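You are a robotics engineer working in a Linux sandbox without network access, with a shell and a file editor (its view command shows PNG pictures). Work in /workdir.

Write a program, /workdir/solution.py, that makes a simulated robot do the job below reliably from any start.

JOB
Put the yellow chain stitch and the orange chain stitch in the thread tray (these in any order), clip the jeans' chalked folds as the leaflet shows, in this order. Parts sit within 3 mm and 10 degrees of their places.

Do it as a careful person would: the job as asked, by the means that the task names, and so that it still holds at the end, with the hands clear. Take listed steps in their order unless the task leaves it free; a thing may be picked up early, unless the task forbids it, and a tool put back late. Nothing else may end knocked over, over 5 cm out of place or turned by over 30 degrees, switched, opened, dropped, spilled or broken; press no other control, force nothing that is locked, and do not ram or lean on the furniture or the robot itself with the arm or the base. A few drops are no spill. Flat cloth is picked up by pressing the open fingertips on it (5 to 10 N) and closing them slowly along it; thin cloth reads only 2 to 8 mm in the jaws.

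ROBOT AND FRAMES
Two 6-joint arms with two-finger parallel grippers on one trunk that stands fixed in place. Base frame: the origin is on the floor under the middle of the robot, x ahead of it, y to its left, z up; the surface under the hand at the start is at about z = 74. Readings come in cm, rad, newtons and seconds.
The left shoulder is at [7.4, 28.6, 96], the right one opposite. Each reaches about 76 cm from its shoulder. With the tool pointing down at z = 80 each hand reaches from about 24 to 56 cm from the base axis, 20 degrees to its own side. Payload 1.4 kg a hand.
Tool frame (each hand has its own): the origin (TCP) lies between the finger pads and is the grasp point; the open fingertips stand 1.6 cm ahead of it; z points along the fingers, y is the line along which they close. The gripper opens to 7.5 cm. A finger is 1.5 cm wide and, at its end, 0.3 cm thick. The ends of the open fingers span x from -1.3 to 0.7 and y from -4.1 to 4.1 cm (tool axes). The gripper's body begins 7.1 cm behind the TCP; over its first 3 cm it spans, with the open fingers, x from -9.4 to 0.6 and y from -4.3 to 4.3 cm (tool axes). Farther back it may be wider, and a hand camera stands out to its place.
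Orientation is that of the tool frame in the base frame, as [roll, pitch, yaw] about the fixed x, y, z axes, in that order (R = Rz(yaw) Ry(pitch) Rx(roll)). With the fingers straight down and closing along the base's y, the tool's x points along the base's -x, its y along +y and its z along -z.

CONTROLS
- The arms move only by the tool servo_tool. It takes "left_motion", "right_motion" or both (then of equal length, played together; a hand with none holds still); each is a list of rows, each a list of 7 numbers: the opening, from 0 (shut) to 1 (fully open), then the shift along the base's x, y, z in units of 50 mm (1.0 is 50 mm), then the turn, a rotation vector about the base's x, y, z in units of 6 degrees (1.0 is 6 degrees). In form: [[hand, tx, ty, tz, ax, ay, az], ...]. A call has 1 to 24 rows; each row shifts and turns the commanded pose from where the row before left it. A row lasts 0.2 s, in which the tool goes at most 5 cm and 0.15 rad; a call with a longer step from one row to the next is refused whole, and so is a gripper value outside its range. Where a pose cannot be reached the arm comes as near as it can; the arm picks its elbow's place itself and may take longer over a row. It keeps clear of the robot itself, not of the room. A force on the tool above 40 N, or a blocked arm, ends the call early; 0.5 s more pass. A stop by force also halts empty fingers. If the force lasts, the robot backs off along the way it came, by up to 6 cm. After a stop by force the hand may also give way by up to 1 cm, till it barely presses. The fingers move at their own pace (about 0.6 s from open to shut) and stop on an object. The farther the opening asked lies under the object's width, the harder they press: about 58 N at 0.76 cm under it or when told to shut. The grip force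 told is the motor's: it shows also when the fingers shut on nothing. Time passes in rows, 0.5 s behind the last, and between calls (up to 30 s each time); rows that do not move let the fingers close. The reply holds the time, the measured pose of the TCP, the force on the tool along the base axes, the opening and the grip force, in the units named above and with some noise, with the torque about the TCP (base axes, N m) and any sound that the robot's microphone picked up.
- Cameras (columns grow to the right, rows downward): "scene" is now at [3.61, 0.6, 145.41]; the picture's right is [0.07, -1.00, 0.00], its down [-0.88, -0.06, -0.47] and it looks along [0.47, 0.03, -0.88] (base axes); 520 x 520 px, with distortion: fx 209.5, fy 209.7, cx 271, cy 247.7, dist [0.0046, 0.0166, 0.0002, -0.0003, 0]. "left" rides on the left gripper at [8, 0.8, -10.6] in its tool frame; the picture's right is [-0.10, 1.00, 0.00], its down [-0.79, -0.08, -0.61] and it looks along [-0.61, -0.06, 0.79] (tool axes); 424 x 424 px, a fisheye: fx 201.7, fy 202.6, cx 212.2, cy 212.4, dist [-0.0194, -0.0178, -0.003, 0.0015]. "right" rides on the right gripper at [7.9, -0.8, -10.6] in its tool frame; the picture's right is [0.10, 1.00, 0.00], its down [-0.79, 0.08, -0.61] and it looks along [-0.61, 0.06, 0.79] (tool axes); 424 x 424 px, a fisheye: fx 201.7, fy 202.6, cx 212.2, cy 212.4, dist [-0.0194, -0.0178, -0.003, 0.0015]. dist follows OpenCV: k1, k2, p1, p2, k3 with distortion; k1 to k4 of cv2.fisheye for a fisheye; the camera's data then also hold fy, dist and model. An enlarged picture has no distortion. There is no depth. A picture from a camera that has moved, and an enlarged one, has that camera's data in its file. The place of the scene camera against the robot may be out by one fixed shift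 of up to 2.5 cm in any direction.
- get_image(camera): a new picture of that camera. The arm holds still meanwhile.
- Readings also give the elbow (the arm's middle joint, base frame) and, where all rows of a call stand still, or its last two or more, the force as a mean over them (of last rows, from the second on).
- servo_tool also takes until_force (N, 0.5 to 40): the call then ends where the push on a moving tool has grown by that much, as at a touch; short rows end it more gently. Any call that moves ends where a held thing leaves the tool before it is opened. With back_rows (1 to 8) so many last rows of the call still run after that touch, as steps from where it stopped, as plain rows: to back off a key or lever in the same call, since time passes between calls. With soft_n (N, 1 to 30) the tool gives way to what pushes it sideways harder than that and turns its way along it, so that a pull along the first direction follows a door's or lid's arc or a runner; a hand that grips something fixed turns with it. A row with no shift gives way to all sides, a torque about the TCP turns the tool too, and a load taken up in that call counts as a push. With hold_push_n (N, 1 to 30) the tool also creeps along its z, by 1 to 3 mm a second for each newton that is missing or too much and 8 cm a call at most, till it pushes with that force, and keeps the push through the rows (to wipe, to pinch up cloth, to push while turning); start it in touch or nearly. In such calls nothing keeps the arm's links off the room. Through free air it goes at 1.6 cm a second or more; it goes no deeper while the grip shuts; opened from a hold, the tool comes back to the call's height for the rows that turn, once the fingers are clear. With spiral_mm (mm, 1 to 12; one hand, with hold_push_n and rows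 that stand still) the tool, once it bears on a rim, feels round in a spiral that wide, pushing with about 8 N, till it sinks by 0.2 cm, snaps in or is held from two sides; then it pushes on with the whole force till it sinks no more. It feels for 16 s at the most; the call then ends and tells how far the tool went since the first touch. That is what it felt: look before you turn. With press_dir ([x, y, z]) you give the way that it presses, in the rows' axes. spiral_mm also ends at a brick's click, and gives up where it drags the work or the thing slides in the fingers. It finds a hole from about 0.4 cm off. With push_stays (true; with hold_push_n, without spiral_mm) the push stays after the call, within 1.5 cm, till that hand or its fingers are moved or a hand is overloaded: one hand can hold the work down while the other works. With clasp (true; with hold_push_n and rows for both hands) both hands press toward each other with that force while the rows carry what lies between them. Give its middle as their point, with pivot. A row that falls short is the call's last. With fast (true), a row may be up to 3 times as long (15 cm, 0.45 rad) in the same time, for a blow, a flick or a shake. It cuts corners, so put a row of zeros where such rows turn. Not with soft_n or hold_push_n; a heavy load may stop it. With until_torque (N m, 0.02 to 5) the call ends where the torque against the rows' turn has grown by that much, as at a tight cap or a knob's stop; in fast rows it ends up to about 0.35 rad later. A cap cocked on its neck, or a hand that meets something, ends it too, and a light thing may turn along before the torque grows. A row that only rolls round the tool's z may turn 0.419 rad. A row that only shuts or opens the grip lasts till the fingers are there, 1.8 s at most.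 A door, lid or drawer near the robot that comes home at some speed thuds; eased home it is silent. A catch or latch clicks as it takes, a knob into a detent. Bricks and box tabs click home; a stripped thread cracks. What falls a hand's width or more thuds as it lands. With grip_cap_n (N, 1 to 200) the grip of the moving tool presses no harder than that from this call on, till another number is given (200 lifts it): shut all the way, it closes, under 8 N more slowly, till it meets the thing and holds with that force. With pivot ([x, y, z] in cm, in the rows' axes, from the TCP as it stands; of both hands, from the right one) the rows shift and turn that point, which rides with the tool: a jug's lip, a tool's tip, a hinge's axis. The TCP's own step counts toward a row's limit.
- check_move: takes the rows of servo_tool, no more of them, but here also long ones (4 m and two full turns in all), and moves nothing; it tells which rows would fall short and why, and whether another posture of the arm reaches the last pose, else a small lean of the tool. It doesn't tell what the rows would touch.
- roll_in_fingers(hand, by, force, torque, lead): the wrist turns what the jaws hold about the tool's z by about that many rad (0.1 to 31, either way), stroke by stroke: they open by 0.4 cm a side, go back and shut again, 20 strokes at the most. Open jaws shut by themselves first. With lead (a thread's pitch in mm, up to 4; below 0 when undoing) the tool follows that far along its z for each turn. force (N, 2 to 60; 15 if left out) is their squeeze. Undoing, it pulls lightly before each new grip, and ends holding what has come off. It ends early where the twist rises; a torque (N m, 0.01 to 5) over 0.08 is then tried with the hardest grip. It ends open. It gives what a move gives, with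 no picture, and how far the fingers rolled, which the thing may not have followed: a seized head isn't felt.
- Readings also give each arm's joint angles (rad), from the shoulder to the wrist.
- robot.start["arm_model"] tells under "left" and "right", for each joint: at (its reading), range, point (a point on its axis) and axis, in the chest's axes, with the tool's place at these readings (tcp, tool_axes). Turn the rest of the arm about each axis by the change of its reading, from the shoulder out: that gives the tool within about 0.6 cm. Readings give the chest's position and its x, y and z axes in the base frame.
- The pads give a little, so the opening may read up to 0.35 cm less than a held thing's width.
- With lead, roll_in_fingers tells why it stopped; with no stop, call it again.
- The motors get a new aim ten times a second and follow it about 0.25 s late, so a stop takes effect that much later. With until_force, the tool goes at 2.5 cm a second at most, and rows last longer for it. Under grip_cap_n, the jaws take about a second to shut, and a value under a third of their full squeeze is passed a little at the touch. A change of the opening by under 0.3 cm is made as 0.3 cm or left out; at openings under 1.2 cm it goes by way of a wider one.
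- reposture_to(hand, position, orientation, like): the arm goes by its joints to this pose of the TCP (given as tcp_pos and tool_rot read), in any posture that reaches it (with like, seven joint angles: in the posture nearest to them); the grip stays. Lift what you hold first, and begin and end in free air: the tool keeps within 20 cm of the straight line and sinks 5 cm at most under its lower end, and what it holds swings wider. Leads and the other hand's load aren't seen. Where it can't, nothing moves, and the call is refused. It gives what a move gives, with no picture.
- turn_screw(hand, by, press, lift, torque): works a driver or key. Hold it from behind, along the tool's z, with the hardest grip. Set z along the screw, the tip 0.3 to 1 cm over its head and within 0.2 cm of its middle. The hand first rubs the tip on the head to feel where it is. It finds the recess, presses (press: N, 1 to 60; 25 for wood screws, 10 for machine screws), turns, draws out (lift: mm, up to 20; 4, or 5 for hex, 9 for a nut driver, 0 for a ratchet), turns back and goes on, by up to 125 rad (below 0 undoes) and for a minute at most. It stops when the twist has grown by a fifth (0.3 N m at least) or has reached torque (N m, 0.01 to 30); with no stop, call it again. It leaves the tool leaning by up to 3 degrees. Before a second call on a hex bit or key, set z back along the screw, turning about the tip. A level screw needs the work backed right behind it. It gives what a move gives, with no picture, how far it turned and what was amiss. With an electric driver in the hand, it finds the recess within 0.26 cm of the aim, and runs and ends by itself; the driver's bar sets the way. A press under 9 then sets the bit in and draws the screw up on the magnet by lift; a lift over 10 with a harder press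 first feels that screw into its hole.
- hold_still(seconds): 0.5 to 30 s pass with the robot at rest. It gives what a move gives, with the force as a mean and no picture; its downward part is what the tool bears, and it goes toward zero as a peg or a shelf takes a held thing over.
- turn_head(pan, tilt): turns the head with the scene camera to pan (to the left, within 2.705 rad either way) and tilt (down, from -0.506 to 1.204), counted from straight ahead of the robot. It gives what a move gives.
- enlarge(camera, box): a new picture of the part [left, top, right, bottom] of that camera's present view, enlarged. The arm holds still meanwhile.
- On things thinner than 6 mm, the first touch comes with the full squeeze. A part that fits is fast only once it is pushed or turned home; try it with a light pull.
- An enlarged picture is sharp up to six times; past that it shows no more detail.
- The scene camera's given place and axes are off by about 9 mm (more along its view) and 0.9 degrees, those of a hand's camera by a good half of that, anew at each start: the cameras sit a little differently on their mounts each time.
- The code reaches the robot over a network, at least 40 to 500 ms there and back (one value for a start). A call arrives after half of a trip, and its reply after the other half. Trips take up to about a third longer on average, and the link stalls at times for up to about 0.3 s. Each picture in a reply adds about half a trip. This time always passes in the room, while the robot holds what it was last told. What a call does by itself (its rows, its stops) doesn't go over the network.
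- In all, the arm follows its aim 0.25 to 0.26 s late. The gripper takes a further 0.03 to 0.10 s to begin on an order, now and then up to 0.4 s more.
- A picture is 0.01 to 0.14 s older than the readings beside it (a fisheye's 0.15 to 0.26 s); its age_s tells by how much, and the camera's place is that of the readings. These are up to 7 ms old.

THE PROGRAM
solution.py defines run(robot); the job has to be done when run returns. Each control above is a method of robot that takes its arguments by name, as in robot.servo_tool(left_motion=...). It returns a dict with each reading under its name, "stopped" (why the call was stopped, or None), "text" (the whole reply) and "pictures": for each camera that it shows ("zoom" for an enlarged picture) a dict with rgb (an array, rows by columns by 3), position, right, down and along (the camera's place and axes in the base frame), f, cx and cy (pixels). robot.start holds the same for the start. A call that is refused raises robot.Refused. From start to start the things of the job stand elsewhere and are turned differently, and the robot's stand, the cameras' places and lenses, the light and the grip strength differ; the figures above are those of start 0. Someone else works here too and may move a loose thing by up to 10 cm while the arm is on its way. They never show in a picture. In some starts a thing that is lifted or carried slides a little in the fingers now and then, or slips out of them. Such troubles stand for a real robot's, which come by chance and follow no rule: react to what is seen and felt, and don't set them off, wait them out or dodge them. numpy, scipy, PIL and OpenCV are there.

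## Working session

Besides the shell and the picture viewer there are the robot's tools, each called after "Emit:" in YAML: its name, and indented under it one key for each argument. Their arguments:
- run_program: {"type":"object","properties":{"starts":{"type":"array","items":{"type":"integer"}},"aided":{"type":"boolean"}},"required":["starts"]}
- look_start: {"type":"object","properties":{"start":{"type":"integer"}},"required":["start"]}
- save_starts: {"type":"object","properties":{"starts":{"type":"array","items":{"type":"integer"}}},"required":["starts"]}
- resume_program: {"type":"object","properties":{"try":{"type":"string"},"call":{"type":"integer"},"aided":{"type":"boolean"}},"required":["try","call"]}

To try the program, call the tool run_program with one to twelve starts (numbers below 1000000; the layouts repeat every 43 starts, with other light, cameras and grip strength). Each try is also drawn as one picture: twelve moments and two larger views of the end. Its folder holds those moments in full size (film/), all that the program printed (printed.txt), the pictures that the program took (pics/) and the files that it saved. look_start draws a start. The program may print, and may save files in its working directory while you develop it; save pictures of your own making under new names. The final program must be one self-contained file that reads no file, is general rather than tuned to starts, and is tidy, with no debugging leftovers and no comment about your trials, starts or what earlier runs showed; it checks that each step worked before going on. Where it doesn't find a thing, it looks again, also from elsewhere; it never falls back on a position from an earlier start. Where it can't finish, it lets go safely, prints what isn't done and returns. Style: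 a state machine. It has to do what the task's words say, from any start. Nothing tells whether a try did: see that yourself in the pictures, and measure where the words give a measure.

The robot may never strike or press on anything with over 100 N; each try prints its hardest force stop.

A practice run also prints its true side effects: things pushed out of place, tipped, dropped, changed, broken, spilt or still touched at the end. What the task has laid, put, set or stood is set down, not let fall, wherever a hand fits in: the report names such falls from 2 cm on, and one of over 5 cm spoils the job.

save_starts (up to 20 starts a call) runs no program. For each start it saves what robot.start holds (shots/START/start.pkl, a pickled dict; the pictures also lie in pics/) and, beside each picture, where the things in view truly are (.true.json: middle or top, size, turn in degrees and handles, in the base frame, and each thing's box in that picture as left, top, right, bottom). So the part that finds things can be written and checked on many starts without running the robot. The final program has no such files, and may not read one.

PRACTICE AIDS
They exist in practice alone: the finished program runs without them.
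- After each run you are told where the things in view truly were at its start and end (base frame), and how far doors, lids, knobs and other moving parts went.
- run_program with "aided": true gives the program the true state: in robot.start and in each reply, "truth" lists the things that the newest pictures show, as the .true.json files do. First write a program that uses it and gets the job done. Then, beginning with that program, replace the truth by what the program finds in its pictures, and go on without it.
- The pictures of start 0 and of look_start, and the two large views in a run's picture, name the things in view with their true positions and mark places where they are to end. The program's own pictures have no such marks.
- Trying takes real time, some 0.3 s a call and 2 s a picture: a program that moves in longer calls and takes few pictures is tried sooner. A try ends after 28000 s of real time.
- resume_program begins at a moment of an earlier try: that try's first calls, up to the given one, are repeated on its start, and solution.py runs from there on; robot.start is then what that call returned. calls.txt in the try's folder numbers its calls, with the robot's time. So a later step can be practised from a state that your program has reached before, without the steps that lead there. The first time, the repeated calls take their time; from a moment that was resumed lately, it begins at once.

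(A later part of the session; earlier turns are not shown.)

```bash
cd /workdir && sed -n 324,440p solution.py
```

```text
        usable &= maximum_filter1d(profile, 17, 1) - minimum_filter1d(profile, 17, 1) < 0.5
    peak = (response * (usable & (np.abs(offsets) <= samples[:, None])))[:, 1:-1].argmax(1) + 1
    rows = np.arange(len(points))
    before, top, after = (response[rows, peak + k] for k in (-1, 0, 1))
    found = (top > lines.contrast) & (top >= before) & (top >= after) & usable[rows, peak] & (peak > 1)
    sought = (scale > (1.5 / lines.width if lines.on_jeans else 2)) & usable[:, len(offsets) // 2]
    found &= sought
    shift = offsets[peak] + 0.5 * (before - after) / np.minimum(before - 2 * top + after, -1e-9)
    return Sighting(view, lines, points[found], (pixels + shift[:, None] * across)[found],
                    (across / dot(across, across)[:, None])[found], (scale / length(across))[found],
                    np.minimum(top / (3 * lines.contrast), 1)[found], sought.sum())


Fix = namedtuple('Fix', 'pose information good')


def fit_lines(views, spread, tray, jeans):
    """Refine the common camera pose of the views, whose standard deviation is spread, on the lines they show.

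    The fix is good if a fair share of each kind of line then lies where it belongs.
    """
    def sight(reach):
        return [find_lines(view, lines, tray, reach) for view in views for lines in kinds]

    def misfit(sighting, step):
        return dot(sighting.view.project(sighting.points, nudge(start, step)) - sighting.pixels, sighting.normals)

    kinds = [lines._replace(points=apply(jeans, lines.points)) if lines.on_jeans else lines for lines in LINES]
    start, step, stiffness = views[0].pose, np.zeros(6), np.diag(spread ** -2.0)
    for reach, tolerance in ((0.9, 0.3), (0.9, 0.15), (0.6, 0.06), (0.15, 0.0)):
        sightings = sight(reach)
        weights = np.concatenate([s.weights for s in sightings]) / 8
        noise = np.maximum(1.2, tolerance * np.concatenate([s.scale for s in sightings]))
        errors, *nearby = (np.concatenate([misfit(s, step + e) for s in sightings]) for e in 1e-4 * np.eye(7, 6, -1))
        slopes = (np.array(nearby) - errors).T * 1e4
        for _ in range(8):
            weighted = slopes.T * weights / (noise * (1 + (errors / noise) ** 2)) ** 2
            information = weighted @ slopes
            change = -np.linalg.solve(information + stiffness, weighted @ errors + stiffness @ step)
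            step, errors = step + change, errors + slopes @ change
        for view in views:
            view.pose = nudge(start, step)

    tally = np.array([((np.abs(misfit(s, step)) < np.maximum(2, 0.08 * s.scale)).sum(),
                       len(s.points) if s.lines is GRID else s.sought) for s in sight(0.9)])
    hits, sought = tally.reshape(len(views), -1, 2).sum(0).T
    good = hits.sum() > 60 and hits[0] >= 0.45 * sought[0] - 10 and (hits >= 0.35 * sought - 8).all()
    return Fix(views[0].pose, information, good)


def find_fingertips(views, eye, opening):
    """The middle between the open fingertips in the camera's frame, from pictures with varied backgrounds."""
    def contrast(shifts):
        total = 0
        for view in views:
            pixels, ahead = (view.project(outline + d, rigid(position=shifts) @ eye) for d in (0, 0.01 * tangents))
            across = (ahead - pixels)[..., ::-1] * (-1, 1) / length(ahead - pixels)[..., None]
            for reach in (1, 3, 9):
                step = sample(view.log, pixels + reach * across) - sample(view.log, pixels - reach * across)
                total = total + np.tanh(1.5 * length(step)).sum(-1)
        return total

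    edge = np.array([(FINGER_FRONT, 0.6, -0.4), (FINGER_FRONT, 0.23, 1.6), (FINGER_FRONT, 0, 1.6),
                     (-0.3, 0, 1.6), (-2.3, 0, -0.4)]) + (0, opening / 2, 0)
    segments = [(a * (1, side, 1), b * (1, side, 1)) for side in (-1, 1) for a, b in zip(edge, edge[1:])]
    outline = np.vstack([np.linspace(a, b, 12)[1:-1] for a, b in segments])
    tangents = np.repeat([b - a for a, b in segments], 10, 0)
    return apply(inverse(rigid(position=search(contrast, np.full(3, 0.8))) @ eye), FINGERTIPS)[0]

# ---------------------------------------------------------------- an arm and its calibration

class Kinematics:
    """Closed-form joint angles, axes and room to spare for tool poses as the motors read them."""
    LEAST_BEND, JOINT_MARGIN = 0.27, 0.05         # the elbow stays bent, and the joints stay off their stops

    def __init__(self, model, chest):
        moving = [k for k, axis in enumerate(model['axis']) if length(axis) > 0.5]
        points = np.array(model['point'])[moving] + chest
        tool = rigid(np.array(model['tool_axes']).T, np.add(model['tcp'], chest))
        wrist = points[5] + tool[:3, 2] * dot(points[4] - points[5], tool[:3, 2])
        self.base = np.array([*points[0, :2], points[1, 2]])
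        self.offset = length(points[1] - self.base)
        self.links = length(np.diff([*points[1:4], wrist], axis=0))
        self.wrist = apply(inverse(tool), [wrist])
        ranges = np.array(model['range'])[moving]
        self.limits = ranges - ranges.mean(1, keepdims=True)
        self.reference = (tool, *self.solve(tool)[:3])
        self.limits[1:4] = (ranges + (self.reference[1] - np.array(model['at'])[moving])[:, None])[1:4]
        self.limits += (self.JOINT_MARGIN, -self.JOINT_MARGIN)
        self.limits[2, 0] = self.LEAST_BEND

    def solve(self, tool):
        """Joint angles, points on the joints' axes, the axes, and how much farther the arm could stretch."""
        upper, fore, hand = self.links
        wrist, x, z = apply(tool, self.wrist)[..., 0, :], tool[..., :3, 0], tool[..., :3, 2]
        outward = (wrist - self.base) * (1, 1, 0)
        outward /= length(outward)[..., None]
        sideways = np.cross(UP, outward)

        def direction(angle):
            return np.sin(angle)[..., None] * outward + np.cos(angle)[..., None] * UP

        pitch = np.arctan2(dot(z, outward), z[..., 2]) % (2 * np.pi)
        swivel = np.cross(direction(pitch), sideways)
        shoulder, carpus = self.base + self.offset * outward, wrist - hand * direction(pitch)
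        span = length(carpus - shoulder)
        longest = np.sqrt(upper ** 2 + fore ** 2 + 2 * upper * fore * np.cos(self.LEAST_BEND))
        bend = np.arccos(np.maximum((np.minimum(span, longest) ** 2 - upper ** 2 - fore ** 2) / (2 * upper * fore), -1))
        lean = (np.arctan2(dot(carpus - shoulder, outward), (carpus - shoulder)[..., 2])
                - np.arctan2(fore * np.sin(bend), upper + fore * np.cos(bend)))
        angles = np.stack([np.arctan2(outward[..., 1], outward[..., 0]), lean, bend, pitch - lean - bend,
                           np.arcsin(np.clip(dot(z, sideways), -1, 1)),
                           np.arctan2(dot(np.cross(-swivel, x), z), dot(-swivel, x))], -1)
        points = np.broadcast_arrays(self.base, shoulder, shoulder + upper * direction(lean), carpus, wrist, wrist)
        axes = np.broadcast_arrays(UP, sideways, sideways, sideways, swivel, z)
        return angles, np.stack(points, -2), np.stack(axes, -2), longest - span
```

```bash
cd /workdir && sed -n 711,1190p solution.py
```

```text
# ---------------------------------------------------------------- what stands in the way

class Terrain:
    """Height maps of the table: ground is what a clip stands on, solid is all that a hand must clear."""
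    CELL, CORNER, SHAPE = 0.25, np.array([-80.0, -100.0]), (560, 800)

    def __init__(self, tray, jeans, clips):
        self.ground = np.full(self.SHAPE, TABLE_Z, np.float32)
        self.fill(self.ground, rectangle(MAT_HALF[0] + 0.5, MAT_HALF[1] + 0.5), MAT_Z)
        self.fill(self.ground, rectangle(*TRAY_HALF), TRAY_FLOOR, tray)
        self.fill(self.ground, JEANS_SHAPE, JEANS_Z, jeans)
        self.fixed = self.ground.copy()
        for half, y in RACKS:
            self.fill(self.fixed, rectangle(half, 0.15, y=y), RACK_TOP)
        self.fill(self.fixed, rectangle(*TRAY_HALF), TRAY_RIM, tray)
        self.fixed[self.cells(rectangle(*np.subtract(TRAY_HALF, 0.9)), tray)] = TRAY_FLOOR
        for x, first, last, top in FOLDS:
            self.fill(self.fixed, rectangle(0.15, (last - first) / 2, x, (first + last) / 2), top, jeans)
        self.solid = self.fixed.copy()
        self.fill(self.solid, rectangle(15, 45, 35, 25), 101)                  # the leaflet behind the board
        self.fill(self.solid, rectangle(70, 15, -10, WALL_Y - 15), 200)
        for clip in clips:
            points = clip.corners()
            self.fill(self.solid, cv2.convexHull(np.float32(points[:, :2]))[:, 0], points[:, 2].max())
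        self.grown = {}

    def cells(self, polygon, frame):
        points = apply(frame, np.c_[polygon, np.zeros(len(polygon))])[:, :2]
        mask = np.zeros(self.SHAPE, np.uint8)
        cv2.fillPoly(mask, [np.round((points - self.CORNER)[:, ::-1] / self.CELL * 8).astype(np.int32)], 1, shift=3)
        return mask > 0

    def fill(self, heights, polygon, z, frame=np.eye(4)):
        np.maximum(heights, z, out=heights, where=self.cells(polygon, frame))

    def height(self, heights, points):
        index = np.round((points[..., :2] - self.CORNER) / self.CELL).astype(int)
        index = np.clip(index, 0, np.subtract(self.SHAPE, 1))
        return heights[index[..., 0], index[..., 1]]

    def drape(self):
        """The heights at which a limp thread lies over the fixed things."""
        heights = self.fixed
        for _ in range(9):
            heights = np.maximum(heights, cv2.dilate(heights, np.ones((3, 3))) - 1.7 * self.CELL)
        return heights

    def near_ridge(self, points):
        """Which points lie so near a fold, a rim or a clip that fingers closing there might catch it."""
        distances = cv2.distanceTransform(np.uint8(self.solid == self.ground), cv2.DIST_L2, 5) * self.CELL
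        return self.height(distances, points) < 2

    def hides(self, points, camera):
        """Which points the fixed things hide from a camera."""
        rays = (camera - points) / length(camera - points)[:, None]
        path = points + np.arange(0.4, 8, 0.2)[:, None, None] * rays
        return (self.height(self.fixed, path) > path[..., 2]).any(0)

    def clearance(self, poses, points, margin):
        """For each pose, the least height of the points over what lies within margin beside them.

        A negative margin lets them brush past the ground's edges.
        """
        if margin not in self.grown:
            kernel = cv2.getStructuringElement(cv2.MORPH_ELLIPSE, (2 * round(abs(margin) / self.CELL) + 1,) * 2)
            self.grown[margin] = (cv2.dilate(self.solid, kernel) if margin > 0 else
                                  np.where(self.solid > self.ground, self.solid, cv2.erode(self.ground, kernel)))
        points = apply(poses, points)
        return (points[..., 2] - self.height(self.grown[margin], points)).min(-1)


# ---------------------------------------------------------------- finding clips

STANDING = np.eye(3)
LYING = turn([(0, np.pi / 2, 0)])[0] @ turn([(0, 0, 0), (0, 0, np.pi / 2)])        # narrow or wide face up
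TINTS = {'red': ((1.0, -1.5, 0.5), (70, 150, 220), (0.6, 0.28, 0.14)),             # see tinted()
         'green': ((-0.7, 1.0, -0.3), (90, 160, 250), (0.33, 0.2, 0.09))}
SLIDE = np.diag([0.25, 0.25, 0, 0, 0, 0.25])[[0, 1, 5]]                            # motions on level ground
ANY_WAY = np.diag([0.5, 0.5, 0.5, 0.25, 0.25, 0.25])
PLACES = lattice(np.arange(-26, 26, 0.4), np.arange(-62, 46, 0.4))                 # where a clip may be,
PLACES = PLACES[(PLACES[:, 0] < 19) | (PLACES[:, 1] < -24)]                        # short of the leaflet's drawings


class Clip:
    """A clip's colour and the pose of its middle: x along the slot, z from the jaws to the top."""

    def __init__(self, colour, pose, match=1.0):
        self.colour, self.size, self.pose, self.match = colour, CLIP_SIZE[colour], pose, match

    @property
    def position(self):
        return self.pose[:3, 3]

    def corners(self, margin=0.0):
        return apply(self.pose, corners(self.size / 2 + margin))


def at_rest(colour, rotations, places, terrain):
    """Poses of clips turned by rotations that rest on the ground at places (x, y)."""
    height = terrain.height(terrain.ground, places) + np.abs(rotations[..., 2, :]) @ CLIP_SIZE[colour] / 2
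    return rigid(rotations, np.stack(np.broadcast_arrays(places[..., 0], places[..., 1], height), -1))


def clip_surface(colour, spacing):
    """Points on a clip, their normals, and their areas: negative on the steel spring, zero on the slot."""
    size, points, normals, areas = CLIP_SIZE[colour], [], [], []
    counts = np.round(size / spacing).astype(int)
    for axis, side in itertools.product(range(3), (-1, 1)):
        shares = [[side / 2] if k == axis else (np.arange(n) + 0.5) / n - 0.5 for k, n in enumerate(counts)]
        face = lattice(*shares) * size
        x, y, above_jaws = (face + (0, 0, size[2] / 2 - JAW_LENGTH[colour])).T
        plastic = np.where((np.abs(x) < 0.25) & (np.abs(above_jaws - 0.5) < 0.5), -1.0, 1.0)
        points.append(face)
        normals.append(np.tile(np.eye(3)[axis] * side, (len(face), 1)))
        half_slot = np.where(above_jaws > 0, 0, np.where(above_jaws > 0.3 - JAW_LENGTH[colour], 0.24, 0.36))
        areas.append(plastic * (np.abs(y) >= half_slot) * size.prod() / size[axis] / len(face))
    return np.vstack(points), np.vstack(normals), np.concatenate(areas)


def tinted(view, colour):
    """An image that is 1 on this colour, -1 elsewhere, and 0 where it is too dark to tell.

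    Glare pales a colour, so the tint that is asked for sinks as the green channel's level rises.
    """
    weights, levels, thresholds = TINTS[colour]
    rgb = cv2.GaussianBlur(view.rgb, (0, 0), 0.9)
    tint = np.log(rgb + 3) @ weights / np.interp(rgb[..., 1], levels, thresholds)
    return np.float32(np.clip(2.5 * (tint - 1), -1, 1) * np.clip(rgb.max(2) / 12 - 1, 0, 1))


class ClipFinder:
    """Fits clips of one colour to located views. The pixels of the other known clips count for nothing."""

    def __init__(self, views, colour, terrain, others=()):
        self.views, self.colour, self.terrain = views, colour, terrain
        self.evidence = [tinted(view, colour) * view.clear * (tinted(view, other) <= 0)
                         for view in views for other in TINTS if other != colour]
        for clip in others:
            self.explain(clip)

    def explain(self, clip):
        if clip.colour == self.colour:
            for view, evidence in zip(self.views, self.evidence):
                if view.shows(clip.corners()).any():
                    view.paint(evidence, clip.corners(0.08), 0.0)

    def scorer(self, spacing, near, solid=True):
        """A function that rates clip poses by the area of matching pixels that they cover, less the others.

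        What the terrain hides of a clip at the pose near is left out, unless solid is false.
        """
        points, normals, areas = clip_surface(self.colour, spacing)
        layers = []
        for view, evidence in zip(self.views, self.evidence):
            hidden = self.terrain.hides(apply(near, points), view.pose[:3, 3]) if solid else False
            blur = np.clip(0.35 * spacing * view.pixels_per_cm(near[:3, 3]), 0.3, 8)
            layers.append((view, cv2.GaussianBlur(evidence, (0, 0), blur),
                           areas * ~np.bool_(hidden) * length(view.pose[:3, 3] - near[:3, 3]) ** 2))

        def score(poses, best_case=False):
            total = 0
            for view, evidence, weights in layers:
                cameras = inverse(poses) @ view.pose
                rays = cameras[..., None, :3, 3] - points
                values = sample(evidence, view.project(points, cameras))
                values = np.abs(values) * np.sign(weights) if best_case else values
                total = total + (values * np.maximum(dot(rays, normals), 0) / dot(rays, rays) ** 1.5) @ weights
            return total
        return score

    def refine(self, pose, motions, solid=True):
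        """The best pose that these motions (rows of six, as for nudge) reach from pose, and its score."""
        score = self.scorer(0.17, pose, solid)
        step = search(lambda steps: 20 * score(nudge(pose, steps @ motions)), np.ones(len(motions)), len(motions) * 30)
        pose = nudge(pose, step @ motions)
        return score(pose), Clip(self.colour, pose, score(pose) / max(score(pose, best_case=True), 1.5))

    def best(self, places):
        """The clip that fits best around the places (x, y), standing, lying or leaning. None if there is none."""
        ground = np.c_[places, self.terrain.height(self.terrain.ground, places)]
        votes = sum(np.maximum(*(sample(evidence, view.project(ground + UP * height)) for height in (0.6, 2.8)))
                    for view, evidence in zip(self.views, self.evidence))
        places = places[np.argsort(-votes)[:min(400, (votes > 0.5).sum())]]
        if not len(places):
            return None
        yaws = turn(np.radians(np.arange(0, 180, 22.5))[:, None] * UP)
        rough = self.scorer(0.5, rigid(position=(*np.median(places, 0), MAT_Z)), solid=False)
        seeds = [at_rest(self.colour, yaws @ rotation, places[:, None], self.terrain).reshape(-1, 4, 4)
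                 for rotation in (STANDING, LYING[0])]
        scores = [rough(poses) for poses in seeds]
        fits = []
        for poses, score in zip(seeds, scores):
            if score.max() >= 0.6 * np.max(scores):
                pose = poses[score.argmax()]
                flips = turn([(0, 0, 0), (0, 0, np.pi)][:1 if pose[2, 2] > 0.5 else 2])
                rolls = turn([(0, 0, 0), (0, 0, np.pi / 2)])
                for flip, roll in itertools.product(flips, rolls):
                    seed = at_rest(self.colour, flip @ pose[:3, :3] @ roll, pose[:2, 3], self.terrain)
                    fits.append(self.refine(seed, SLIDE))
        if not fits:
            return None
        score, clip = max(fits, key=lambda fit: fit[0] * abs(fit[1].match))
        if clip.match < 0.85 and length(np.ptp([view.pose[:3, 3] for view in self.views], axis=0)) > 8:
            free_score, free = max((self.refine(fit.pose, ANY_WAY) for _, fit in fits), key=lambda fit: fit[0])
            if free.match > clip.match + 0.08 and free_score > score:
                clip = free
        return clip if clip.match > 0.45 else None

    def all(self, places, most):
        clips = []
        while len(clips) < most and (clip := self.best(places)):
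            clips.append(clip)
            self.explain(clip)
        return clips


def squared_up(held):
    """A clip's pose in the tool frame once the closing fingers have centred it and laid its faces flat."""
    normal = held[:3, np.abs(held[1, :3]).argmax()]
    return nudge(held, np.r_[0, -held[1, 3], 0, np.cross(normal * np.sign(normal[1]), (0, 1, 0))])


def refit_held(views, tool, clip, terrain, others):
    """Fit a held clip anew on what sticks out from the fingers. It can slide and swivel between their pads."""
    shaded = apply(tool, corners((0.9, 1.0, 0.9)) + (0, 0, 0.3))
    finder = ClipFinder([view.without([shaded]) for view in views], clip.colour, terrain, others)
    x, y, z = tool[:3, :3].T
    swivel = np.r_[np.cross(y, clip.position - apply(tool, [PINCH])[0]), y]
    motions = np.array([np.r_[x, 0, 0, 0], np.r_[z, 0, 0, 0], 0.3 * swivel])
    score, found = finder.refine(clip.pose, 0.2 * motions)
    if found.match < 0.75:
        wide_score, wide = finder.refine(clip.pose, 0.9 * motions)
        if wide_score > score + 0.5:
            return wide
    return found


# ---------------------------------------------------------------- finding the tray, the jeans and the threads

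def beyond_rim(points, tray):
    """How far points lie outside the tray, seen from above; negative within it."""
    return (np.abs(apply(inverse(tray), points)[..., :2]) - TRAY_HALF).max(-1)


def fit_tray(view, tray):
    """The tray's pose, sought around tray, at which it hides most of what is not green on the mat.

    That is tray itself unless another is clearly better, and None if the view does not show the tray.
    """
    spots, camera = lattice(np.linspace(-16, 16, 49), np.linspace(16.5, 36, 30), (MAT_Z,)), view.pose[:3, 3]
    spots = spots[view.shows(spots)]
    level = sample(view.log, view.project(spots)) @ (6, -5, 0)
    green, white = np.percentile(level, (5, 97)) if len(spots) > 100 else (0, 0)
    if white - green < 0.8:
        return None
    paleness = np.tanh(6 * (level - green) / (white - green) - 3)
    walls = [spots + (camera - spots) * height / (camera[2] - MAT_Z) for height in (1.0, TRAY_RIM - MAT_Z)]

    def covered(places):
        outside = np.minimum(*(beyond_rim(points, tray @ planar(places)) for points in walls))
        return np.clip(0.5 - outside, 0, 1) @ paleness

    place = search(covered, np.array([5, 5, 0.25]), 200)
    if covered(place) < 250:
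        return None
    return tray @ planar(place) if covered(place) > covered(np.zeros(3)) + 25 else tray


def follow_jeans(view, before, jeans):
    """The jeans' pose in view, by the pattern of their cloth. The view before shows them at the pose jeans."""
    def pattern(picture):
        brightness = picture.log.mean(2)
        return cv2.GaussianBlur(brightness, (0, 0), 1.2) - cv2.GaussianBlur(brightness, (0, 0), 6)

    def likeness(places):
        difference = sample(image, view.project(spots, inverse(planar(places)) @ view.pose)) - known
        return -np.minimum(np.abs(difference), np.abs(known)).sum(-1) * 5

    spots = apply(jeans, lattice(np.arange(-13.5, 13.5, 0.25), np.arange(-17, 15, 0.25), (JEANS_Z,)))
    known, image = sample(pattern(before), before.project(spots)), pattern(view)
    marked = np.argsort(np.abs(known))[-3000::2]
    spots, known = spots[marked], known[marked]
    return planar(search(likeness, np.array([0.4, 0.4, 0.03]), 100)) @ jeans


def thread_pixels(view, scale):
    """The pixels on thin yellow or orange lines in an enlarged view of about scale pixels a cm."""
    red, _, blue = np.moveaxis(np.log(cv2.GaussianBlur(view.rgb, (0, 0), 0.8) + 12), -1, 0)
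    kernel = cv2.getStructuringElement(cv2.MORPH_ELLIPSE, (2 * int(0.2 * scale) + 5,) * 2)
    warmth = cv2.morphologyEx(red - blue, cv2.MORPH_TOPHAT, kernel)
    inside = cv2.erode(view.clear, kernel, borderValue=0) > 0
    for rim in ring(rectangle(*np.add(MAT_HALF, 0.4))):                     # the board's rim is such a line too
        band = along([rim], MAT_Z - 0.4, 2)[0][:, None] + corners((0.6, 0.6, 0.5))
        inside &= view.footprint(band.reshape(-1, 3)) == 0
    return np.argwhere((warmth > 0.2) & (warmth > 0.6 * cv2.dilate(warmth, kernel)) & inside)[:, ::-1]


def shows_thread(view, point):
    scale = view.pixels_per_cm(point)
    return (length(thread_pixels(view, scale) - view.project([point])) < 0.7 * scale).sum() > 0.3 * scale


def find_strands(views, terrain):
    """Points on each stretch of thread in enlarged views, taking it to lie draped over the things."""
    drape, points = terrain.drape(), []
    for view in views:
        camera = view.pose[:3, 3]
        hits = view.hit(thread_pixels(view, view.picture['f'] / (camera[2] - MAT_Z)), terrain, drape)
        points.append(hits[camera[2] - hits[:, 2] > 0.62 * length(camera - hits)])           # not seen at a graze
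    points = np.vstack(points)
    return link_up(points[~is_trimming(points)])


def is_trimming(points):
    """Which points lie on thin warm-coloured things that are no loose thread: racks and stitching."""
    x, y = np.abs(points[:, 0]), points[:, 1]
    stitched = (x < 1.6) & (y < 11.2) | ((x < 0.9) | (np.abs(x - FOLDS[1][0]) < 1.0)) & (y < 15.2)
    return stitched | (x > 21) | (y < -20)


def link_up(points, shortest=2.5):
    """The points thinned out and grouped into strands, without the specks."""
    if not len(points):
        return []
    cells = np.unique(np.round(points[:, :2] / STRAND_CELL), axis=0, return_inverse=True)[1].ravel()
    points = np.stack([np.bincount(cells, column) for column in points.T], 1) / np.bincount(cells)[:, None]
    count, labels = connected_components(cdist(points[:, :2], points[:, :2]) < 0.55)
    strands = [points[labels == k] for k in range(count)]
    return [strand for strand in strands if length(np.ptp(strand, axis=0)) > shortest]


def from_seam(points):
    """How far points lie from where the chain stitches leave the seam."""
    return cdist(points, lattice((-SEAM_X, SEAM_X), (SEAM_END,), (JEANS_Z,))).min(1)


# ---------------------------------------------------------------- planning grasps

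HOVER = 3.5                                       # how far a hand rises straight up from a grasp
JAW_ROOM = 1.4                                    # how much wider than a thing the fingers open
HALF_TURN = planar((0, 0, np.pi))                 # a clip looks the same after it
Grasp = namedtuple('Grasp', 'arm tool width room cost')                # the cost is infinite if there is no way


def effort(arm, tools, opening, terrain, steepest=62, lowest=0.03, margin=0.25):
    """How awkward these tool poses are for the arm; infinite where it cannot take them."""
    shape, tools = tools.shape[:-2], tools.reshape(-1, 4, 4)
    tilt = np.degrees(np.arccos(np.clip(-tools[:, 2, 2], -1, 1)))
    cost = np.where((tilt < steepest) & (np.abs(tools[:, 2, 1]) < 0.4), (np.maximum(tilt - 15, 0) / 28) ** 2, np.inf)
    points = arm.hull(opening)
    fingers, body = points[points[:, 2] > -3], points[points[:, 2] <= -3]
    for room, least, weight in ((lambda poses: terrain.clearance(poses, fingers, margin), lowest, 0),
                                (lambda poses: terrain.clearance(poses, body, 0.75), 0.5, 0.6),
                                (arm.slack, 0.25, 1.5),
                                (lambda poses: arm.slack(raised(poses, HOVER)), 0.0, 0)):
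        live = np.isfinite(cost)
        if live.any():
            spare = room(tools[live]) - least
            cost[live] += np.where(spare > 0, weight / (np.abs(spare) + 0.5), np.inf)
    live = np.isfinite(cost)
    if live.any():
        cost[live] += 0.8 * (terrain.clearance(tools[live], fingers, 0.75) < lowest) + 1.5 * arm.shyness(tools[live])
    return cost.reshape(shape)


def thread_grasp(arm, points, wanted, terrain):
    """The best way to pinch a thread at one of the wanted points: near an end, off the ground if it can be.

    The longer part of the thread had best leave the fingers on the side away from the camera.
    """
    tools, costs = [], []
    options = lattice(np.arange(-45, 46, 15), np.arange(0, 46, 7.5))
    for point in points[wanted]:
        distances = length(points - point)
        around = points[distances < 1.2, :2]
        course = np.linalg.eigh((around - around.mean(0)).T @ (around - around.mean(0)))[1][:, 1]
        longer_side = points[distances < 3].mean(0) - point
        height = point[2] - terrain.height(terrain.ground, point)
        for x, y in (course, -course):
            rotations = pointing(np.degrees(np.arctan2(y, x)) + options[:, 0], options[:, 1])
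            poses = rigid(rotations, point - rotations @ PINCH)
            tips = apply(poses, [(FINGER_FRONT, 0, 1.6), (-0.25, 0, 1.6)])[..., 2].min(1)
            tools.append(raised(poses, np.maximum(0, point[2] - height + 0.05 - tips)))
            costs.append(4 * abs(length(longer_side) - 0.8) - 7 * min(height, 1.0) + (options[:, 0] / 35) ** 2
                         + options[:, 1] / 12 * (height < 0.5) + 6 * (dot(longer_side[:2], np.array([x, y])) < 0))
    tools = np.concatenate(tools)
    costs = np.concatenate(costs) + effort(arm, tools, THREAD_OPENING, terrain, lowest=-0.05, margin=-0.25)
    return Grasp(arm, tools[costs.argmin()], 0.0, THREAD_OPENING, costs.min())


class Planner:
    """Finds grasps that take a clip to its goal, by way of rests on the flat of the jeans where needed.

    A rest lets the other hand take over, or the same hand take a new grip to stand a lying clip up.
    """
    TRANSFER = 1.5                                # cost of one more pick and place
    DEPTHS = ((1.15, 1.1, 0), (1.0, 1.45, 0.4))   # the held point under the clip's top and along the tool, and its cost
    SPOTS = ((-11, -13), (-6, -13), (6, -13), (11, -13), (-11, -6), (-5, -5), (5, -5), (11, -6),
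             (-11.5, 1), (11.5, 1), (-4.5, 1), (4.5, 1))
    FITS = ((JAW_ROOM, 0.25, 0), (JAW_ROOM / 2, -0.25, 15))    # room in the jaws, margin beside the fingers, cost
    SLANTS = lattice((0, -14, 14, -28, 28), (0, -12, 12))      # degrees about the vertical, and about a level line

    def __init__(self, arms, clip, goal, terrain):
        self.arms, self.terrain, self.size = arms, terrain, clip.size
        self.goals = np.array([goal, goal @ HALF_TURN])
        self.grips, self.widths, self.penalties = self.list_grips()
        yaws = turn(np.radians(np.arange(0, 360, 30))[:, None] * UP)
        rotations = (yaws[:, None] @ [STANDING, *LYING, *(LYING @ HALF_TURN[:3, :3])]).reshape(-1, 3, 3)
        rests = at_rest(clip.colour, rotations, np.array(self.SPOTS)[:, None], terrain).reshape(-1, 4, 4)
        self.rests = rests[terrain.clearance(rests, box_points(clip.size), 1.0) > -0.1]
        self.onward = None                        # for each rest, the cost of getting from there to the goal
        self.tables = {}

    def list_grips(self):
        """Tool poses in the clip's frame: on its wide faces, on its narrow faces, or end to end."""
        grips, widths, penalties = [], [], []
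        for heading, (below_top, pad, penalty) in itertools.product((0, 90, 180, 270), self.DEPTHS):
            rotations = pointing(heading, np.arange(-126, 127, 6))
            grips += list(rigid(rotations, UP * (self.size[2] / 2 - below_top) - rotations @ (0.1, 0, pad)))
            widths += [self.size[int(heading % 180 == 0)]] * len(rotations)
            penalties += [penalty + 0.9 * (heading % 180 > 0)] * len(rotations)
        for roll in (-1, 1):
            rotations = turn(np.radians(np.arange(0, 360, 15))[:, None] * UP) @ turn((roll * np.pi / 2, 0, 0))
            grips += list(rigid(rotations, -rotations @ (0.1, 0, 1.4)))
            widths += [self.size[2]] * len(rotations)
            penalties += [2.0] * len(rotations)
        return np.array(grips), np.array(widths), np.array(penalties)

    def efforts(self, arm, tools, room=JAW_ROOM, **limits):
        """The efforts for a table of tool poses that has a column for each grip."""
        table = np.empty(tools.shape[:2])
        for width in np.unique(self.widths):
            chosen = self.widths == width
            table[:, chosen] = effort(arm, tools[:, chosen], width + room, self.terrain, **limits)
        return table

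    def after(self, arm):
        """For each grip, the cost of all that is left to do once the arm holds the clip by it."""
        cost = self.efforts(arm, self.goals[:, None] @ self.grips, steepest=55).min(0) * 1.5
        if self.onward is not None:
            cost = np.minimum(cost, (self.tables[arm] + self.onward[:, None]).min(0))
        return cost + self.penalties + self.TRANSFER

    def include_rests(self):
        if self.onward is None:
            self.tables = {arm: self.efforts(arm, self.rests[:, None] @ self.grips) for arm in self.arms}
            for _ in range(3):
                self.onward = np.min([(self.tables[arm] + self.after(arm)).min(1) for arm in self.arms], 0)

    def pick(self, pose):
        """The best way to take hold of the clip at pose.

        In an awkward spot the fingers come askew and turn the clip as they close, or open less and brush past edges.
        """
        pads, afters = rigid(position=(0.1, 0, 1.3)), {arm: self.after(arm) for arm in self.arms}
        square, best = pose @ self.grips @ pads, Grasp(self.arms[0], pose, 0, 0, np.inf)
        for (room, margin, penalty), (twist, roll) in itertools.product(self.FITS, self.SLANTS):
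            slants = np.radians(twist * UP + roll * np.cross(square[:, :3, 1], UP))
            tools, opened = nudge(square, np.c_[0 * slants, slants]) @ inverse(pads), room + abs(twist) / 35
            for arm in self.arms:
                costs = afters[arm] + penalty + (abs(twist) / 3 + abs(roll) / 2) * self.widths
                if costs.min() < best.cost:
                    costs += self.efforts(arm, tools[None], opened, margin=margin)[0]
                    k = costs.argmin()
                    best = Grasp(arm, tools[k], self.widths[k], opened, costs[k]) if costs[k] < best.cost else best
        return best

    def place(self, arm, held, width):
        """Where best to set down a clip whose pose in the tool frame is held."""
        direct = effort(arm, self.goals @ inverse(held), width + JAW_ROOM, self.terrain) * 1.5
        if direct.min() < 2.5:
            return self.goals[direct.argmin()]
        self.include_rests()
        by_rest = effort(arm, self.rests @ inverse(held), width + JAW_ROOM, self.terrain, 66, -0.2) + self.onward
        costs = np.r_[direct, by_rest]
        return np.concatenate([self.goals, self.rests])[costs.argmin()] if np.isfinite(costs.min()) else None


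# ---------------------------------------------------------------- the robot, and what it knows of the table
```

```bash
cd /workdir && sed -n 1190,1560p solution.py
```

```text
# ---------------------------------------------------------------- the robot, and what it knows of the table

class Station:
    """Takes and locates pictures, and moves one arm at a time clear of all that is known to be on the table."""
    HEAD_POSES = ((0, 1.05), (0.25, 0.95), (-0.25, 0.95), (0, 1.2))
    TOURS = {'left': (((0, 20), 0, 10, 28), ((0, 18), -60, 10, 24), ((0, 20), 40, 25, 22), ((0, 8), -20, 30, 22),
                      ((0, 16), -90, 15, 20), ((0, 24), 20, 20, 26)),
             'right': (((0, -26), 0, 10, 28), ((0, -30), 60, 10, 24), ((0, -30), -60, 20, 24), ((-3, -20), 30, 30, 22),
                       ((0, -24), -30, 10, 20), ((5, -28), 20, 20, 26))}          # point, heading, tilt, distance
    AHEAD = np.array([43.0, 0.0, 0.0])            # the middle of the area in which the board is sought

    def __init__(self, robot):
        self.robot = robot
        self.arms = self.left, self.right = Arm(robot, 'left'), Arm(robot, 'right')
        self.clips = []                           # the clips that stand or lie somewhere
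        self.scene = None                         # the scene camera's whole view
        self.overviews = []                       # its latest enlarged views with no arm in the way
        self.jeans = np.eye(4)                    # how the jeans have been moved on the board
        self.adopt(planar(self.AHEAD))

    def adopt(self, board):
        """Start afresh from this pose of the board in the robot's base frame."""
        self.tray = planar((0, TRAY_Y, 0))        # where the search for the tray begins
        self.jeans_seen = None                    # a located scene view of the jeans, and their pose in it
        self.unlocated = 0                        # hand pictures in a row that could not be located
        for arm in self.arms:
            arm.calibration.reset(board)

    def others(self, clip=None):
        return [other for other in self.clips if other is not clip]

    def terrain(self, without=None):
        return Terrain(self.tray, self.jeans, self.others(without))

    # ---- moving

    def go(self, arm, goal, load=None):
        """Travel to goal with the other arm out of the way. load gives the points of a held thing in the tool frame."""
        self.park(self.right if arm is self.left else self.left)
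        self.travel(arm, goal, load)

    def travel(self, arm, goal, load=None):
        terrain, points = self.terrain(), arm.hull(arm.opening)
        points = points if load is None else np.vstack([points, load])
        arm.travel(goal, lambda path: terrain.clearance(path, points, 1.0).min())

    def park(self, *arms):
        for arm in arms:
            if not arm.parked:
                side = 1 if arm is self.left else -1
                self.travel(arm, arm.calibration.true(rigid(pointing(30 * side, 15), (28, 43 * side, 101))))
                arm.parked = True

    def viewpoint(self, arm, point, heading, tilt, distance):
        """The free tool pose nearest to this heading, tilt and distance that shows point. Also how near it is."""
        options = lattice(np.arange(-120, 121, 10), np.arange(-10, 51, 5), distance + np.array([-2, 0, 3, 7]))
        rotations = pointing(options[:, 0], options[:, 1])
        ahead = arm.calibration.eye()[:3, 3] + options[:, 2:] * (-0.26, 0, 0.966)
        poses = rigid(rotations, point - (rotations @ ahead[..., None])[..., 0])
        free = (arm.slack(poses) > 0.8) & (self.terrain().clearance(poses, arm.hull(arm.opening), 1.0) > 1.5)
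        cost = length((options - (heading, tilt, distance)) / (20, 10, 3)) ** 2 + 4 * arm.shyness(poses) + 1e3 * ~free
        return poses[cost.argmin()], cost.min()

    def visit(self, point, heading, tilt, distance):
        """Bring the nearer hand's camera to a viewpoint; the other hand stands in where it cannot get there."""
        nearer = self.right if point[1] < 5 else self.left
        options = {arm: self.viewpoint(arm, point, heading, tilt, distance) for arm in self.arms}
        arm = min(options, key=lambda arm: options[arm][1] + 25 * (arm is not nearer))
        self.go(arm, options[arm][0])
        return arm

    # ---- seeing

    def enlarge(self, camera, view, points):
        """An enlarged view of the part of view that shows the points."""
        pixels, size = view.project(points), len(view.rgb)
        half = np.clip(np.ptp(pixels, axis=0).max() / 2, size / 12, size * 0.4)
        middle = np.clip((pixels.max(0) + pixels.min(0)) / 2, half, size - half)
        while view.fisheye and length(np.abs(middle - size / 2) + half) > 0.55 * size:      # out of the lens's circle
            middle, half = middle + 0.02 * (size / 2 - middle), max(0.98 * half, size / 12)
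        reply = self.robot.enlarge(camera=camera, box=[int(edge) for edge in (*(middle - half), *(middle + half))])
        return View(reply['pictures']['zoom'], view.pose)

    def locate(self, views, spread, clips):
        """Fit the views' common pose to the board's lines, trying the grid's neighbouring squares if need be."""
        guess = views[0].pose
        bare = [view.without([clip.corners(0.3) for clip in clips]) for view in views]

        def starts():
            if spread[:3].max() + 20 * spread[3:].max() < 0.9:
                yield guess, spread
            for wide in (spread * 1.2, np.maximum(2 * spread, np.repeat([1.5, 0.03], 3))):
                step, _ = search_outlines(bare[0], lambda steps: nudge(guess, steps), wide)
                yield nudge(guess, step), wide
            for x, y in ((0, 1), (0, -1), (1, 0), (-1, 0)):
                yield planar((x * GRID_PITCH[0], y * GRID_PITCH[1], 0)) @ nudge(guess, step), wide

        for pose, prior in starts():
            for view in bare:
                view.pose = pose
            fix = fit_lines(bare, prior, self.tray, self.jeans)
            if fix.good and (np.abs(gap(fix.pose, guess)) < 4.5 * spread).all():
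                for view in views:
                    view.pose = fix.pose
                return fix
        return None

    def look(self, arm, *regions, held=None):
        """The hand's whole view and enlarged views of the regions (point clouds), located; the arm learns from it."""
        arm.rest()
        read, calibration = arm.reading(), arm.calibration
        views = [View(self.robot.get_image(camera=arm.side)['pictures'][arm.side], arm.pose() @ calibration.eye())]
        views += [self.enlarge(arm.side, views[0], points) for points in regions]
        for view in views:
            view.hide_hand(arm.width(), calibration.eye())
        fix = self.locate(views, calibration.uncertainty(read), self.clips + ([held] if held else []))
        self.unlocated = 0 if fix else self.unlocated + 1
        if fix:
            calibration.learn(read, fix)
        return views

    def look_past(self, arm, points):
        """An enlarged scene view of the points in which whatever the arm hides does not count."""
        return self.enlarge('scene', self.scene, points).without(arm.bodies())

    def overview(self):
        """Park both arms, and take enlarged scene views of the clips' side, the jeans and the tray's side."""
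        self.park(*self.arms)
        self.overviews = [self.enlarge('scene', self.scene, lattice((-20, 20), ys, (76,)))
                          for ys in ((-60, -16), (-22, 18), (12, 52))]
        self.find_tray(self.overviews[-1])
        if self.jeans_seen:
            self.jeans = follow_jeans(self.overviews[1], *self.jeans_seen)

    def find_board(self, attempt):
        """Find the board and the tray with the scene camera, and locate that camera. Tells whether that worked."""
        self.park(*self.arms)
        pan, tilt = self.HEAD_POSES[attempt % len(self.HEAD_POSES)]
        self.robot.turn_head(pan=pan, tilt=tilt)
        picture = self.robot.get_image(camera='scene')['pictures']['scene']
        camera = reported_pose(picture)
        table = self.enlarge('scene', View(picture, camera), lattice((20, 70), (-60, 50), (MAT_Z,)))
        place, contrast = search_outlines(table, lambda places: inverse(planar(places + self.AHEAD)) @ camera,
                                          np.array([10, 12, 0.1]))
        self.adopt(planar(place + self.AHEAD))
        self.scene = View(picture, inverse(planar(place + self.AHEAD)) @ camera)
        if contrast < 0.25:
            return False
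        table.pose = self.scene.pose
        self.overview()
        fix = self.locate([table, *self.overviews], np.repeat([1.5, 0.02], 3), [])
        if fix:
            self.scene.pose, self.jeans_seen = fix.pose, (self.overviews[1], self.jeans)
        return bool(fix) and self.find_tray(self.overviews[-1])

    def find_tray(self, view):
        """Bring the tray's pose up to date. Tells whether the view shows the tray."""
        found = fit_tray(view, self.tray)
        self.tray = self.tray if found is None else found
        return found is not None

    def calibrate(self, arm):
        """Look at the board from several sides until the arm's readings can be trusted. Tells whether they can."""
        calibration, fingers = arm.calibration, []
        arm.opening = FULL_OPENING
        for (x, y), *direction in self.TOURS[arm.side]:
            point = np.array([x, y, MAT_Z])
            self.go(arm, self.viewpoint(arm, point, *direction)[0])
            whole = self.look(arm, point + corners((9, 9, 0)))[0]
            if len(fingers) < 2:
                fingers.append(self.enlarge(arm.side, View(whole.picture, calibration.nominal_eye),
                                            FINGERTIPS + corners((0, 5.5, 0))))
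                calibration.tips = find_fingertips(fingers, calibration.nominal_eye, arm.width())
            if len(calibration.sightings) >= 4:
                return True
        return False


# ---------------------------------------------------------------- the job

class Stuck(Exception):
    """A step has been tried too often."""


class Job:
    """The state machine. Each state is a method that returns the next state."""
    THREAD_VIEWS = ((False, (0, 16), -85, 10, 25), (True, (0, -1), -85, 0, 26), (True, (0, 1), 80, 0, 26),
                    (False, (0, 42), -30, 10, 26), (False, (0, 1), -60, 10, 26), (True, (0, 0), -30, 10, 22))
    BOTH_THREADS = 170                            # two threads cover more strand cells than this, one fewer
    SWEEP = ((0, -28), (-10, -38), (10, -38), (-12, -20), (12, -20), (0, -48), (0, -8), (0, 8), (0, 24), (-18, 0))
    FED = 0.6                                     # height over its seat at which a clip's jaws straddle the fold

    def __init__(self, robot):
        self.station = Station(robot)
        self.mishaps = (Blocked, robot.Refused, ValueError)
        self.tries = Counter()
        self.clean_looks = []                     # cells of thread in the tray, for each view with none outside it
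        self.checked_tray = None                  # where the tray was when no thread was found outside it
        self.marks = [(colour, mark) for colour, marks in MARKS.items() for mark in marks]
        self.placed = {}                          # the clips that were seen to sit right, by their mark's number
        self.unseen = []                          # the clips that have not been seen from close by yet
        self.grasp = self.strand = self.clip = self.planner = self.held = self.goal = None
        self.doubted = np.zeros(3)                # where a thing was last missed from close by
        self.holding = None                       # 'thread' or 'clip' while a hand holds one
        self.reviewed = False                     # whether all clips have been seen since anything was last touched
        self.drift = Counter()                    # how far along the fold each hand's clips end from its aim

    def run(self):
        state = self.survey
        while state:
            try:
                state = state()
            except self.mishaps:
                state = self.recover
            except Stuck as trouble:
                print('Stopping:', trouble)
                state = self.give_up
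        self.report()

    def count(self, what, most):
        """Count one more try of something and return how many went before."""
        if self.tries[what] >= most:
            raise Stuck(f'could not {what}')
        self.tries[what] += 1
        return self.tries[what] - 1

    def threads_done(self):
        return self.checked_tray is self.station.tray

    def both_in_tray(self):
        return max(self.clean_looks, default=0) > self.BOTH_THREADS

    def found_again(self, point):
        """Note that a thing was missed from close by. Tells whether a new search had found it at the same point."""
        before, self.doubted = self.doubted, point
        return length(point - before) < 0.5

    def report(self):
        if not (self.threads_done() and self.both_in_tray()):
            print('Not done: the chain stitches were not both seen in the thread tray.')
        for number, (colour, mark) in enumerate(self.marks):
            if number not in self.placed:
                print(f'Not done: no {colour} clip sits right at the mark at x = {mark[0]:.1f}, y = {mark[1]:.1f} cm.')

    # ---- getting started

    def survey(self):
        """Find the board with the scene camera, and calibrate both arms on it."""
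        station = self.station
        station.clips, self.placed, self.unseen = [], {}, []
        if not station.find_board(self.count('find the board', 8)):
            return self.survey
        if not all(station.calibrate(arm) for arm in (station.right, station.left)):
            return self.survey
        return self.find_thread

    # ---- the threads

    def find_thread(self):
        """Look over the seam's end and the tray, and farther if a thread is missing. A stray one is taken next."""
        station = self.station
        self.count('get the threads into the tray', 50)
        if station.unlocated > 3:
            return self.survey
        if self.checked_tray is not None:
            self.checked_tray, self.clean_looks = None, []
        at_tray, (x, y), *direction = self.THREAD_VIEWS[len(self.clean_looks)]
        middle = apply(station.tray if at_tray else np.eye(4), [(x, y, MAT_Z)])[0]
        arm = station.visit(middle, *direction)
        whole, *views = station.look(arm, *(middle + corners((9, 9, 0)) + (x, 0, 0) for x in (-7.5, 7.5)))
        station.find_tray(whole)
        terrain = station.terrain()
        strands = find_strands([view.without([clip.corners(0.3) for clip in station.clips]) for view in views], terrain)
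        stray = [strand for strand in strands if (beyond_rim(strand, station.tray) > 0.3).sum() > 2]
        if stray:
            self.strand = min(stray, key=lambda strand: (terrain.near_ridge(strand).all(), from_seam(strand).min()))
            self.clean_looks = []
            return self.reach_thread
        self.clean_looks.append(sum(map(len, strands)))
        if len(self.clean_looks) < (3 if self.both_in_tray() else len(self.THREAD_VIEWS)):
            return self.find_thread
        self.checked_tray = station.tray
        return self.find_clips

    def is_sewn(self):
        return from_seam(self.strand).min() < 3.5

    def reach_thread(self):
        """Hover over the thread's free end or stray part, and make sure that it is still there."""
        station, strand, arm = self.station, self.strand, self.station.left
        terrain, outside = station.terrain(), strand[beyond_rim(strand, station.tray) > 0.3]
        distance = -from_seam(strand) if self.is_sewn() else cdist(strand, outside).min(1)
        distance += 100 * terrain.near_ridge(strand)
        self.grasp = thread_grasp(arm, strand, distance < distance.min() + 3, terrain)
        if not np.isfinite(self.grasp.cost):
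            self.count('reach a thread', 4)
            return self.find_thread
        arm.opening = THREAD_OPENING
        station.go(arm, raised(self.grasp.tool, HOVER))
        pinch = strand[length(strand - apply(self.grasp.tool, [PINCH])).argmin()]
        view = station.look(arm, pinch + corners((3, 3, 0)))[1]
        return self.pinch_thread if shows_thread(view, pinch) or self.found_again(pinch) else self.find_thread

    def pinch_thread(self):
        """Close the fingers on the thread, and check by their width that they have caught nothing thicker."""
        arm, tool = self.grasp.arm, self.grasp.tool
        self.reviewed = False
        arm.glide(tool, pace=0.7)
        arm.settle(tool)
        if self.station.terrain().clearance(tool, FINGERTIPS, 0) < 0.3:
            arm.shift(-0.6 * UP)                  # the fingertips must bear on the ground to get under a thread
        arm.grip(0, grip_cap_n=200)
        if arm.width() > 0.12:
            return self.let_go
        self.holding = 'thread'
        return self.pull_thread if self.is_sewn() else self.lift_thread

    def pull_thread(self):
        """Draw the thread out along its seam."""
        arm, tool = self.grasp.arm, self.grasp.tool
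        end = np.array([0, SEAM_END + THREAD_LENGTH + 2.3, 80.5])
        start = np.r_[tool[:2, 3], end[2]]
        heading = np.degrees(np.arctan2(-tool[1, 0], -tool[0, 0]))
        lifted = rigid(tool[:3, :3], start + 2 * (end - start) / length(end - start))
        arm.glide(lifted, arm.leaning(end, heading), pace=0.8)
        return self.lift_thread

    def laying_path(self):
        """Tool poses from high over one end of the tray to low over the other, with the thread trailing behind."""
        arm, tool, tray = self.grasp.arm, self.grasp.tool, self.station.tray
        near = self.strand[length(self.strand - tool[:3, 3]) < 5]
        side = -np.sign(dot(near.mean(0) - apply(tool, [PINCH])[0], tool[:3, 0] * (1, 1, 0)))
        lane = self.tries['lay the threads'] % 2
        profile = ((5.5, 102), (5.5, 96), (1.5, 88), (-4, 81), (-8.5, 78.2), (-8.5, TRAY_FLOOR + 2))
        return [arm.leaning(point, np.degrees(np.arctan2(tray[1, 0], tray[0, 0])))
                for point in apply(tray, [(side * x, lane, z) for x, z in profile])]

    def lift_thread(self):
        """Lift the thread until it hangs still over the tray, and make sure that the tray is still there."""
        station, arm, tray = self.station, self.grasp.arm, self.station.tray
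        self.count('lay the threads', 16)
        top = self.laying_path()[0]
        arm.glide(raised(arm.pose(), min(6, top[2, 3] - arm.pose()[2, 3])), top, pace=1.2)
        arm.rest(4.0)
        station.find_tray(station.look(arm)[0])
        return self.lay_thread if station.tray is tray else self.lift_thread

    def lay_thread(self):
        arm, path = self.grasp.arm, self.laying_path()
        arm.glide(*path[1:], pace=0.7)
        arm.grip(THREAD_OPENING + 1)
        self.holding = None
        arm.glide(raised(path[-1], 6))
        return self.find_thread

    # ---- finding the clips

    def next_mark(self):
        return next((number for number in range(len(self.marks)) if number not in self.placed), None)

    def seat(self, number):
        """The pose of a clip that sits right at a mark."""
        colour, (x, y) = self.marks[number]
        return self.station.jeans @ rigid(turn(UP * np.pi / 2), (x, y, JEANS_Z + CLIP_SIZE[colour][2] / 2))

    def off_seat(self, pose, number):
        """The step from a mark's seat to a clip's pose."""
        seat = self.seat(number)
        return min((gap(pose, place) for place in (seat, seat @ HALF_TURN)), key=lambda step: length(step[3:]))

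    def sits_right(self, pose, number, tolerance):
```

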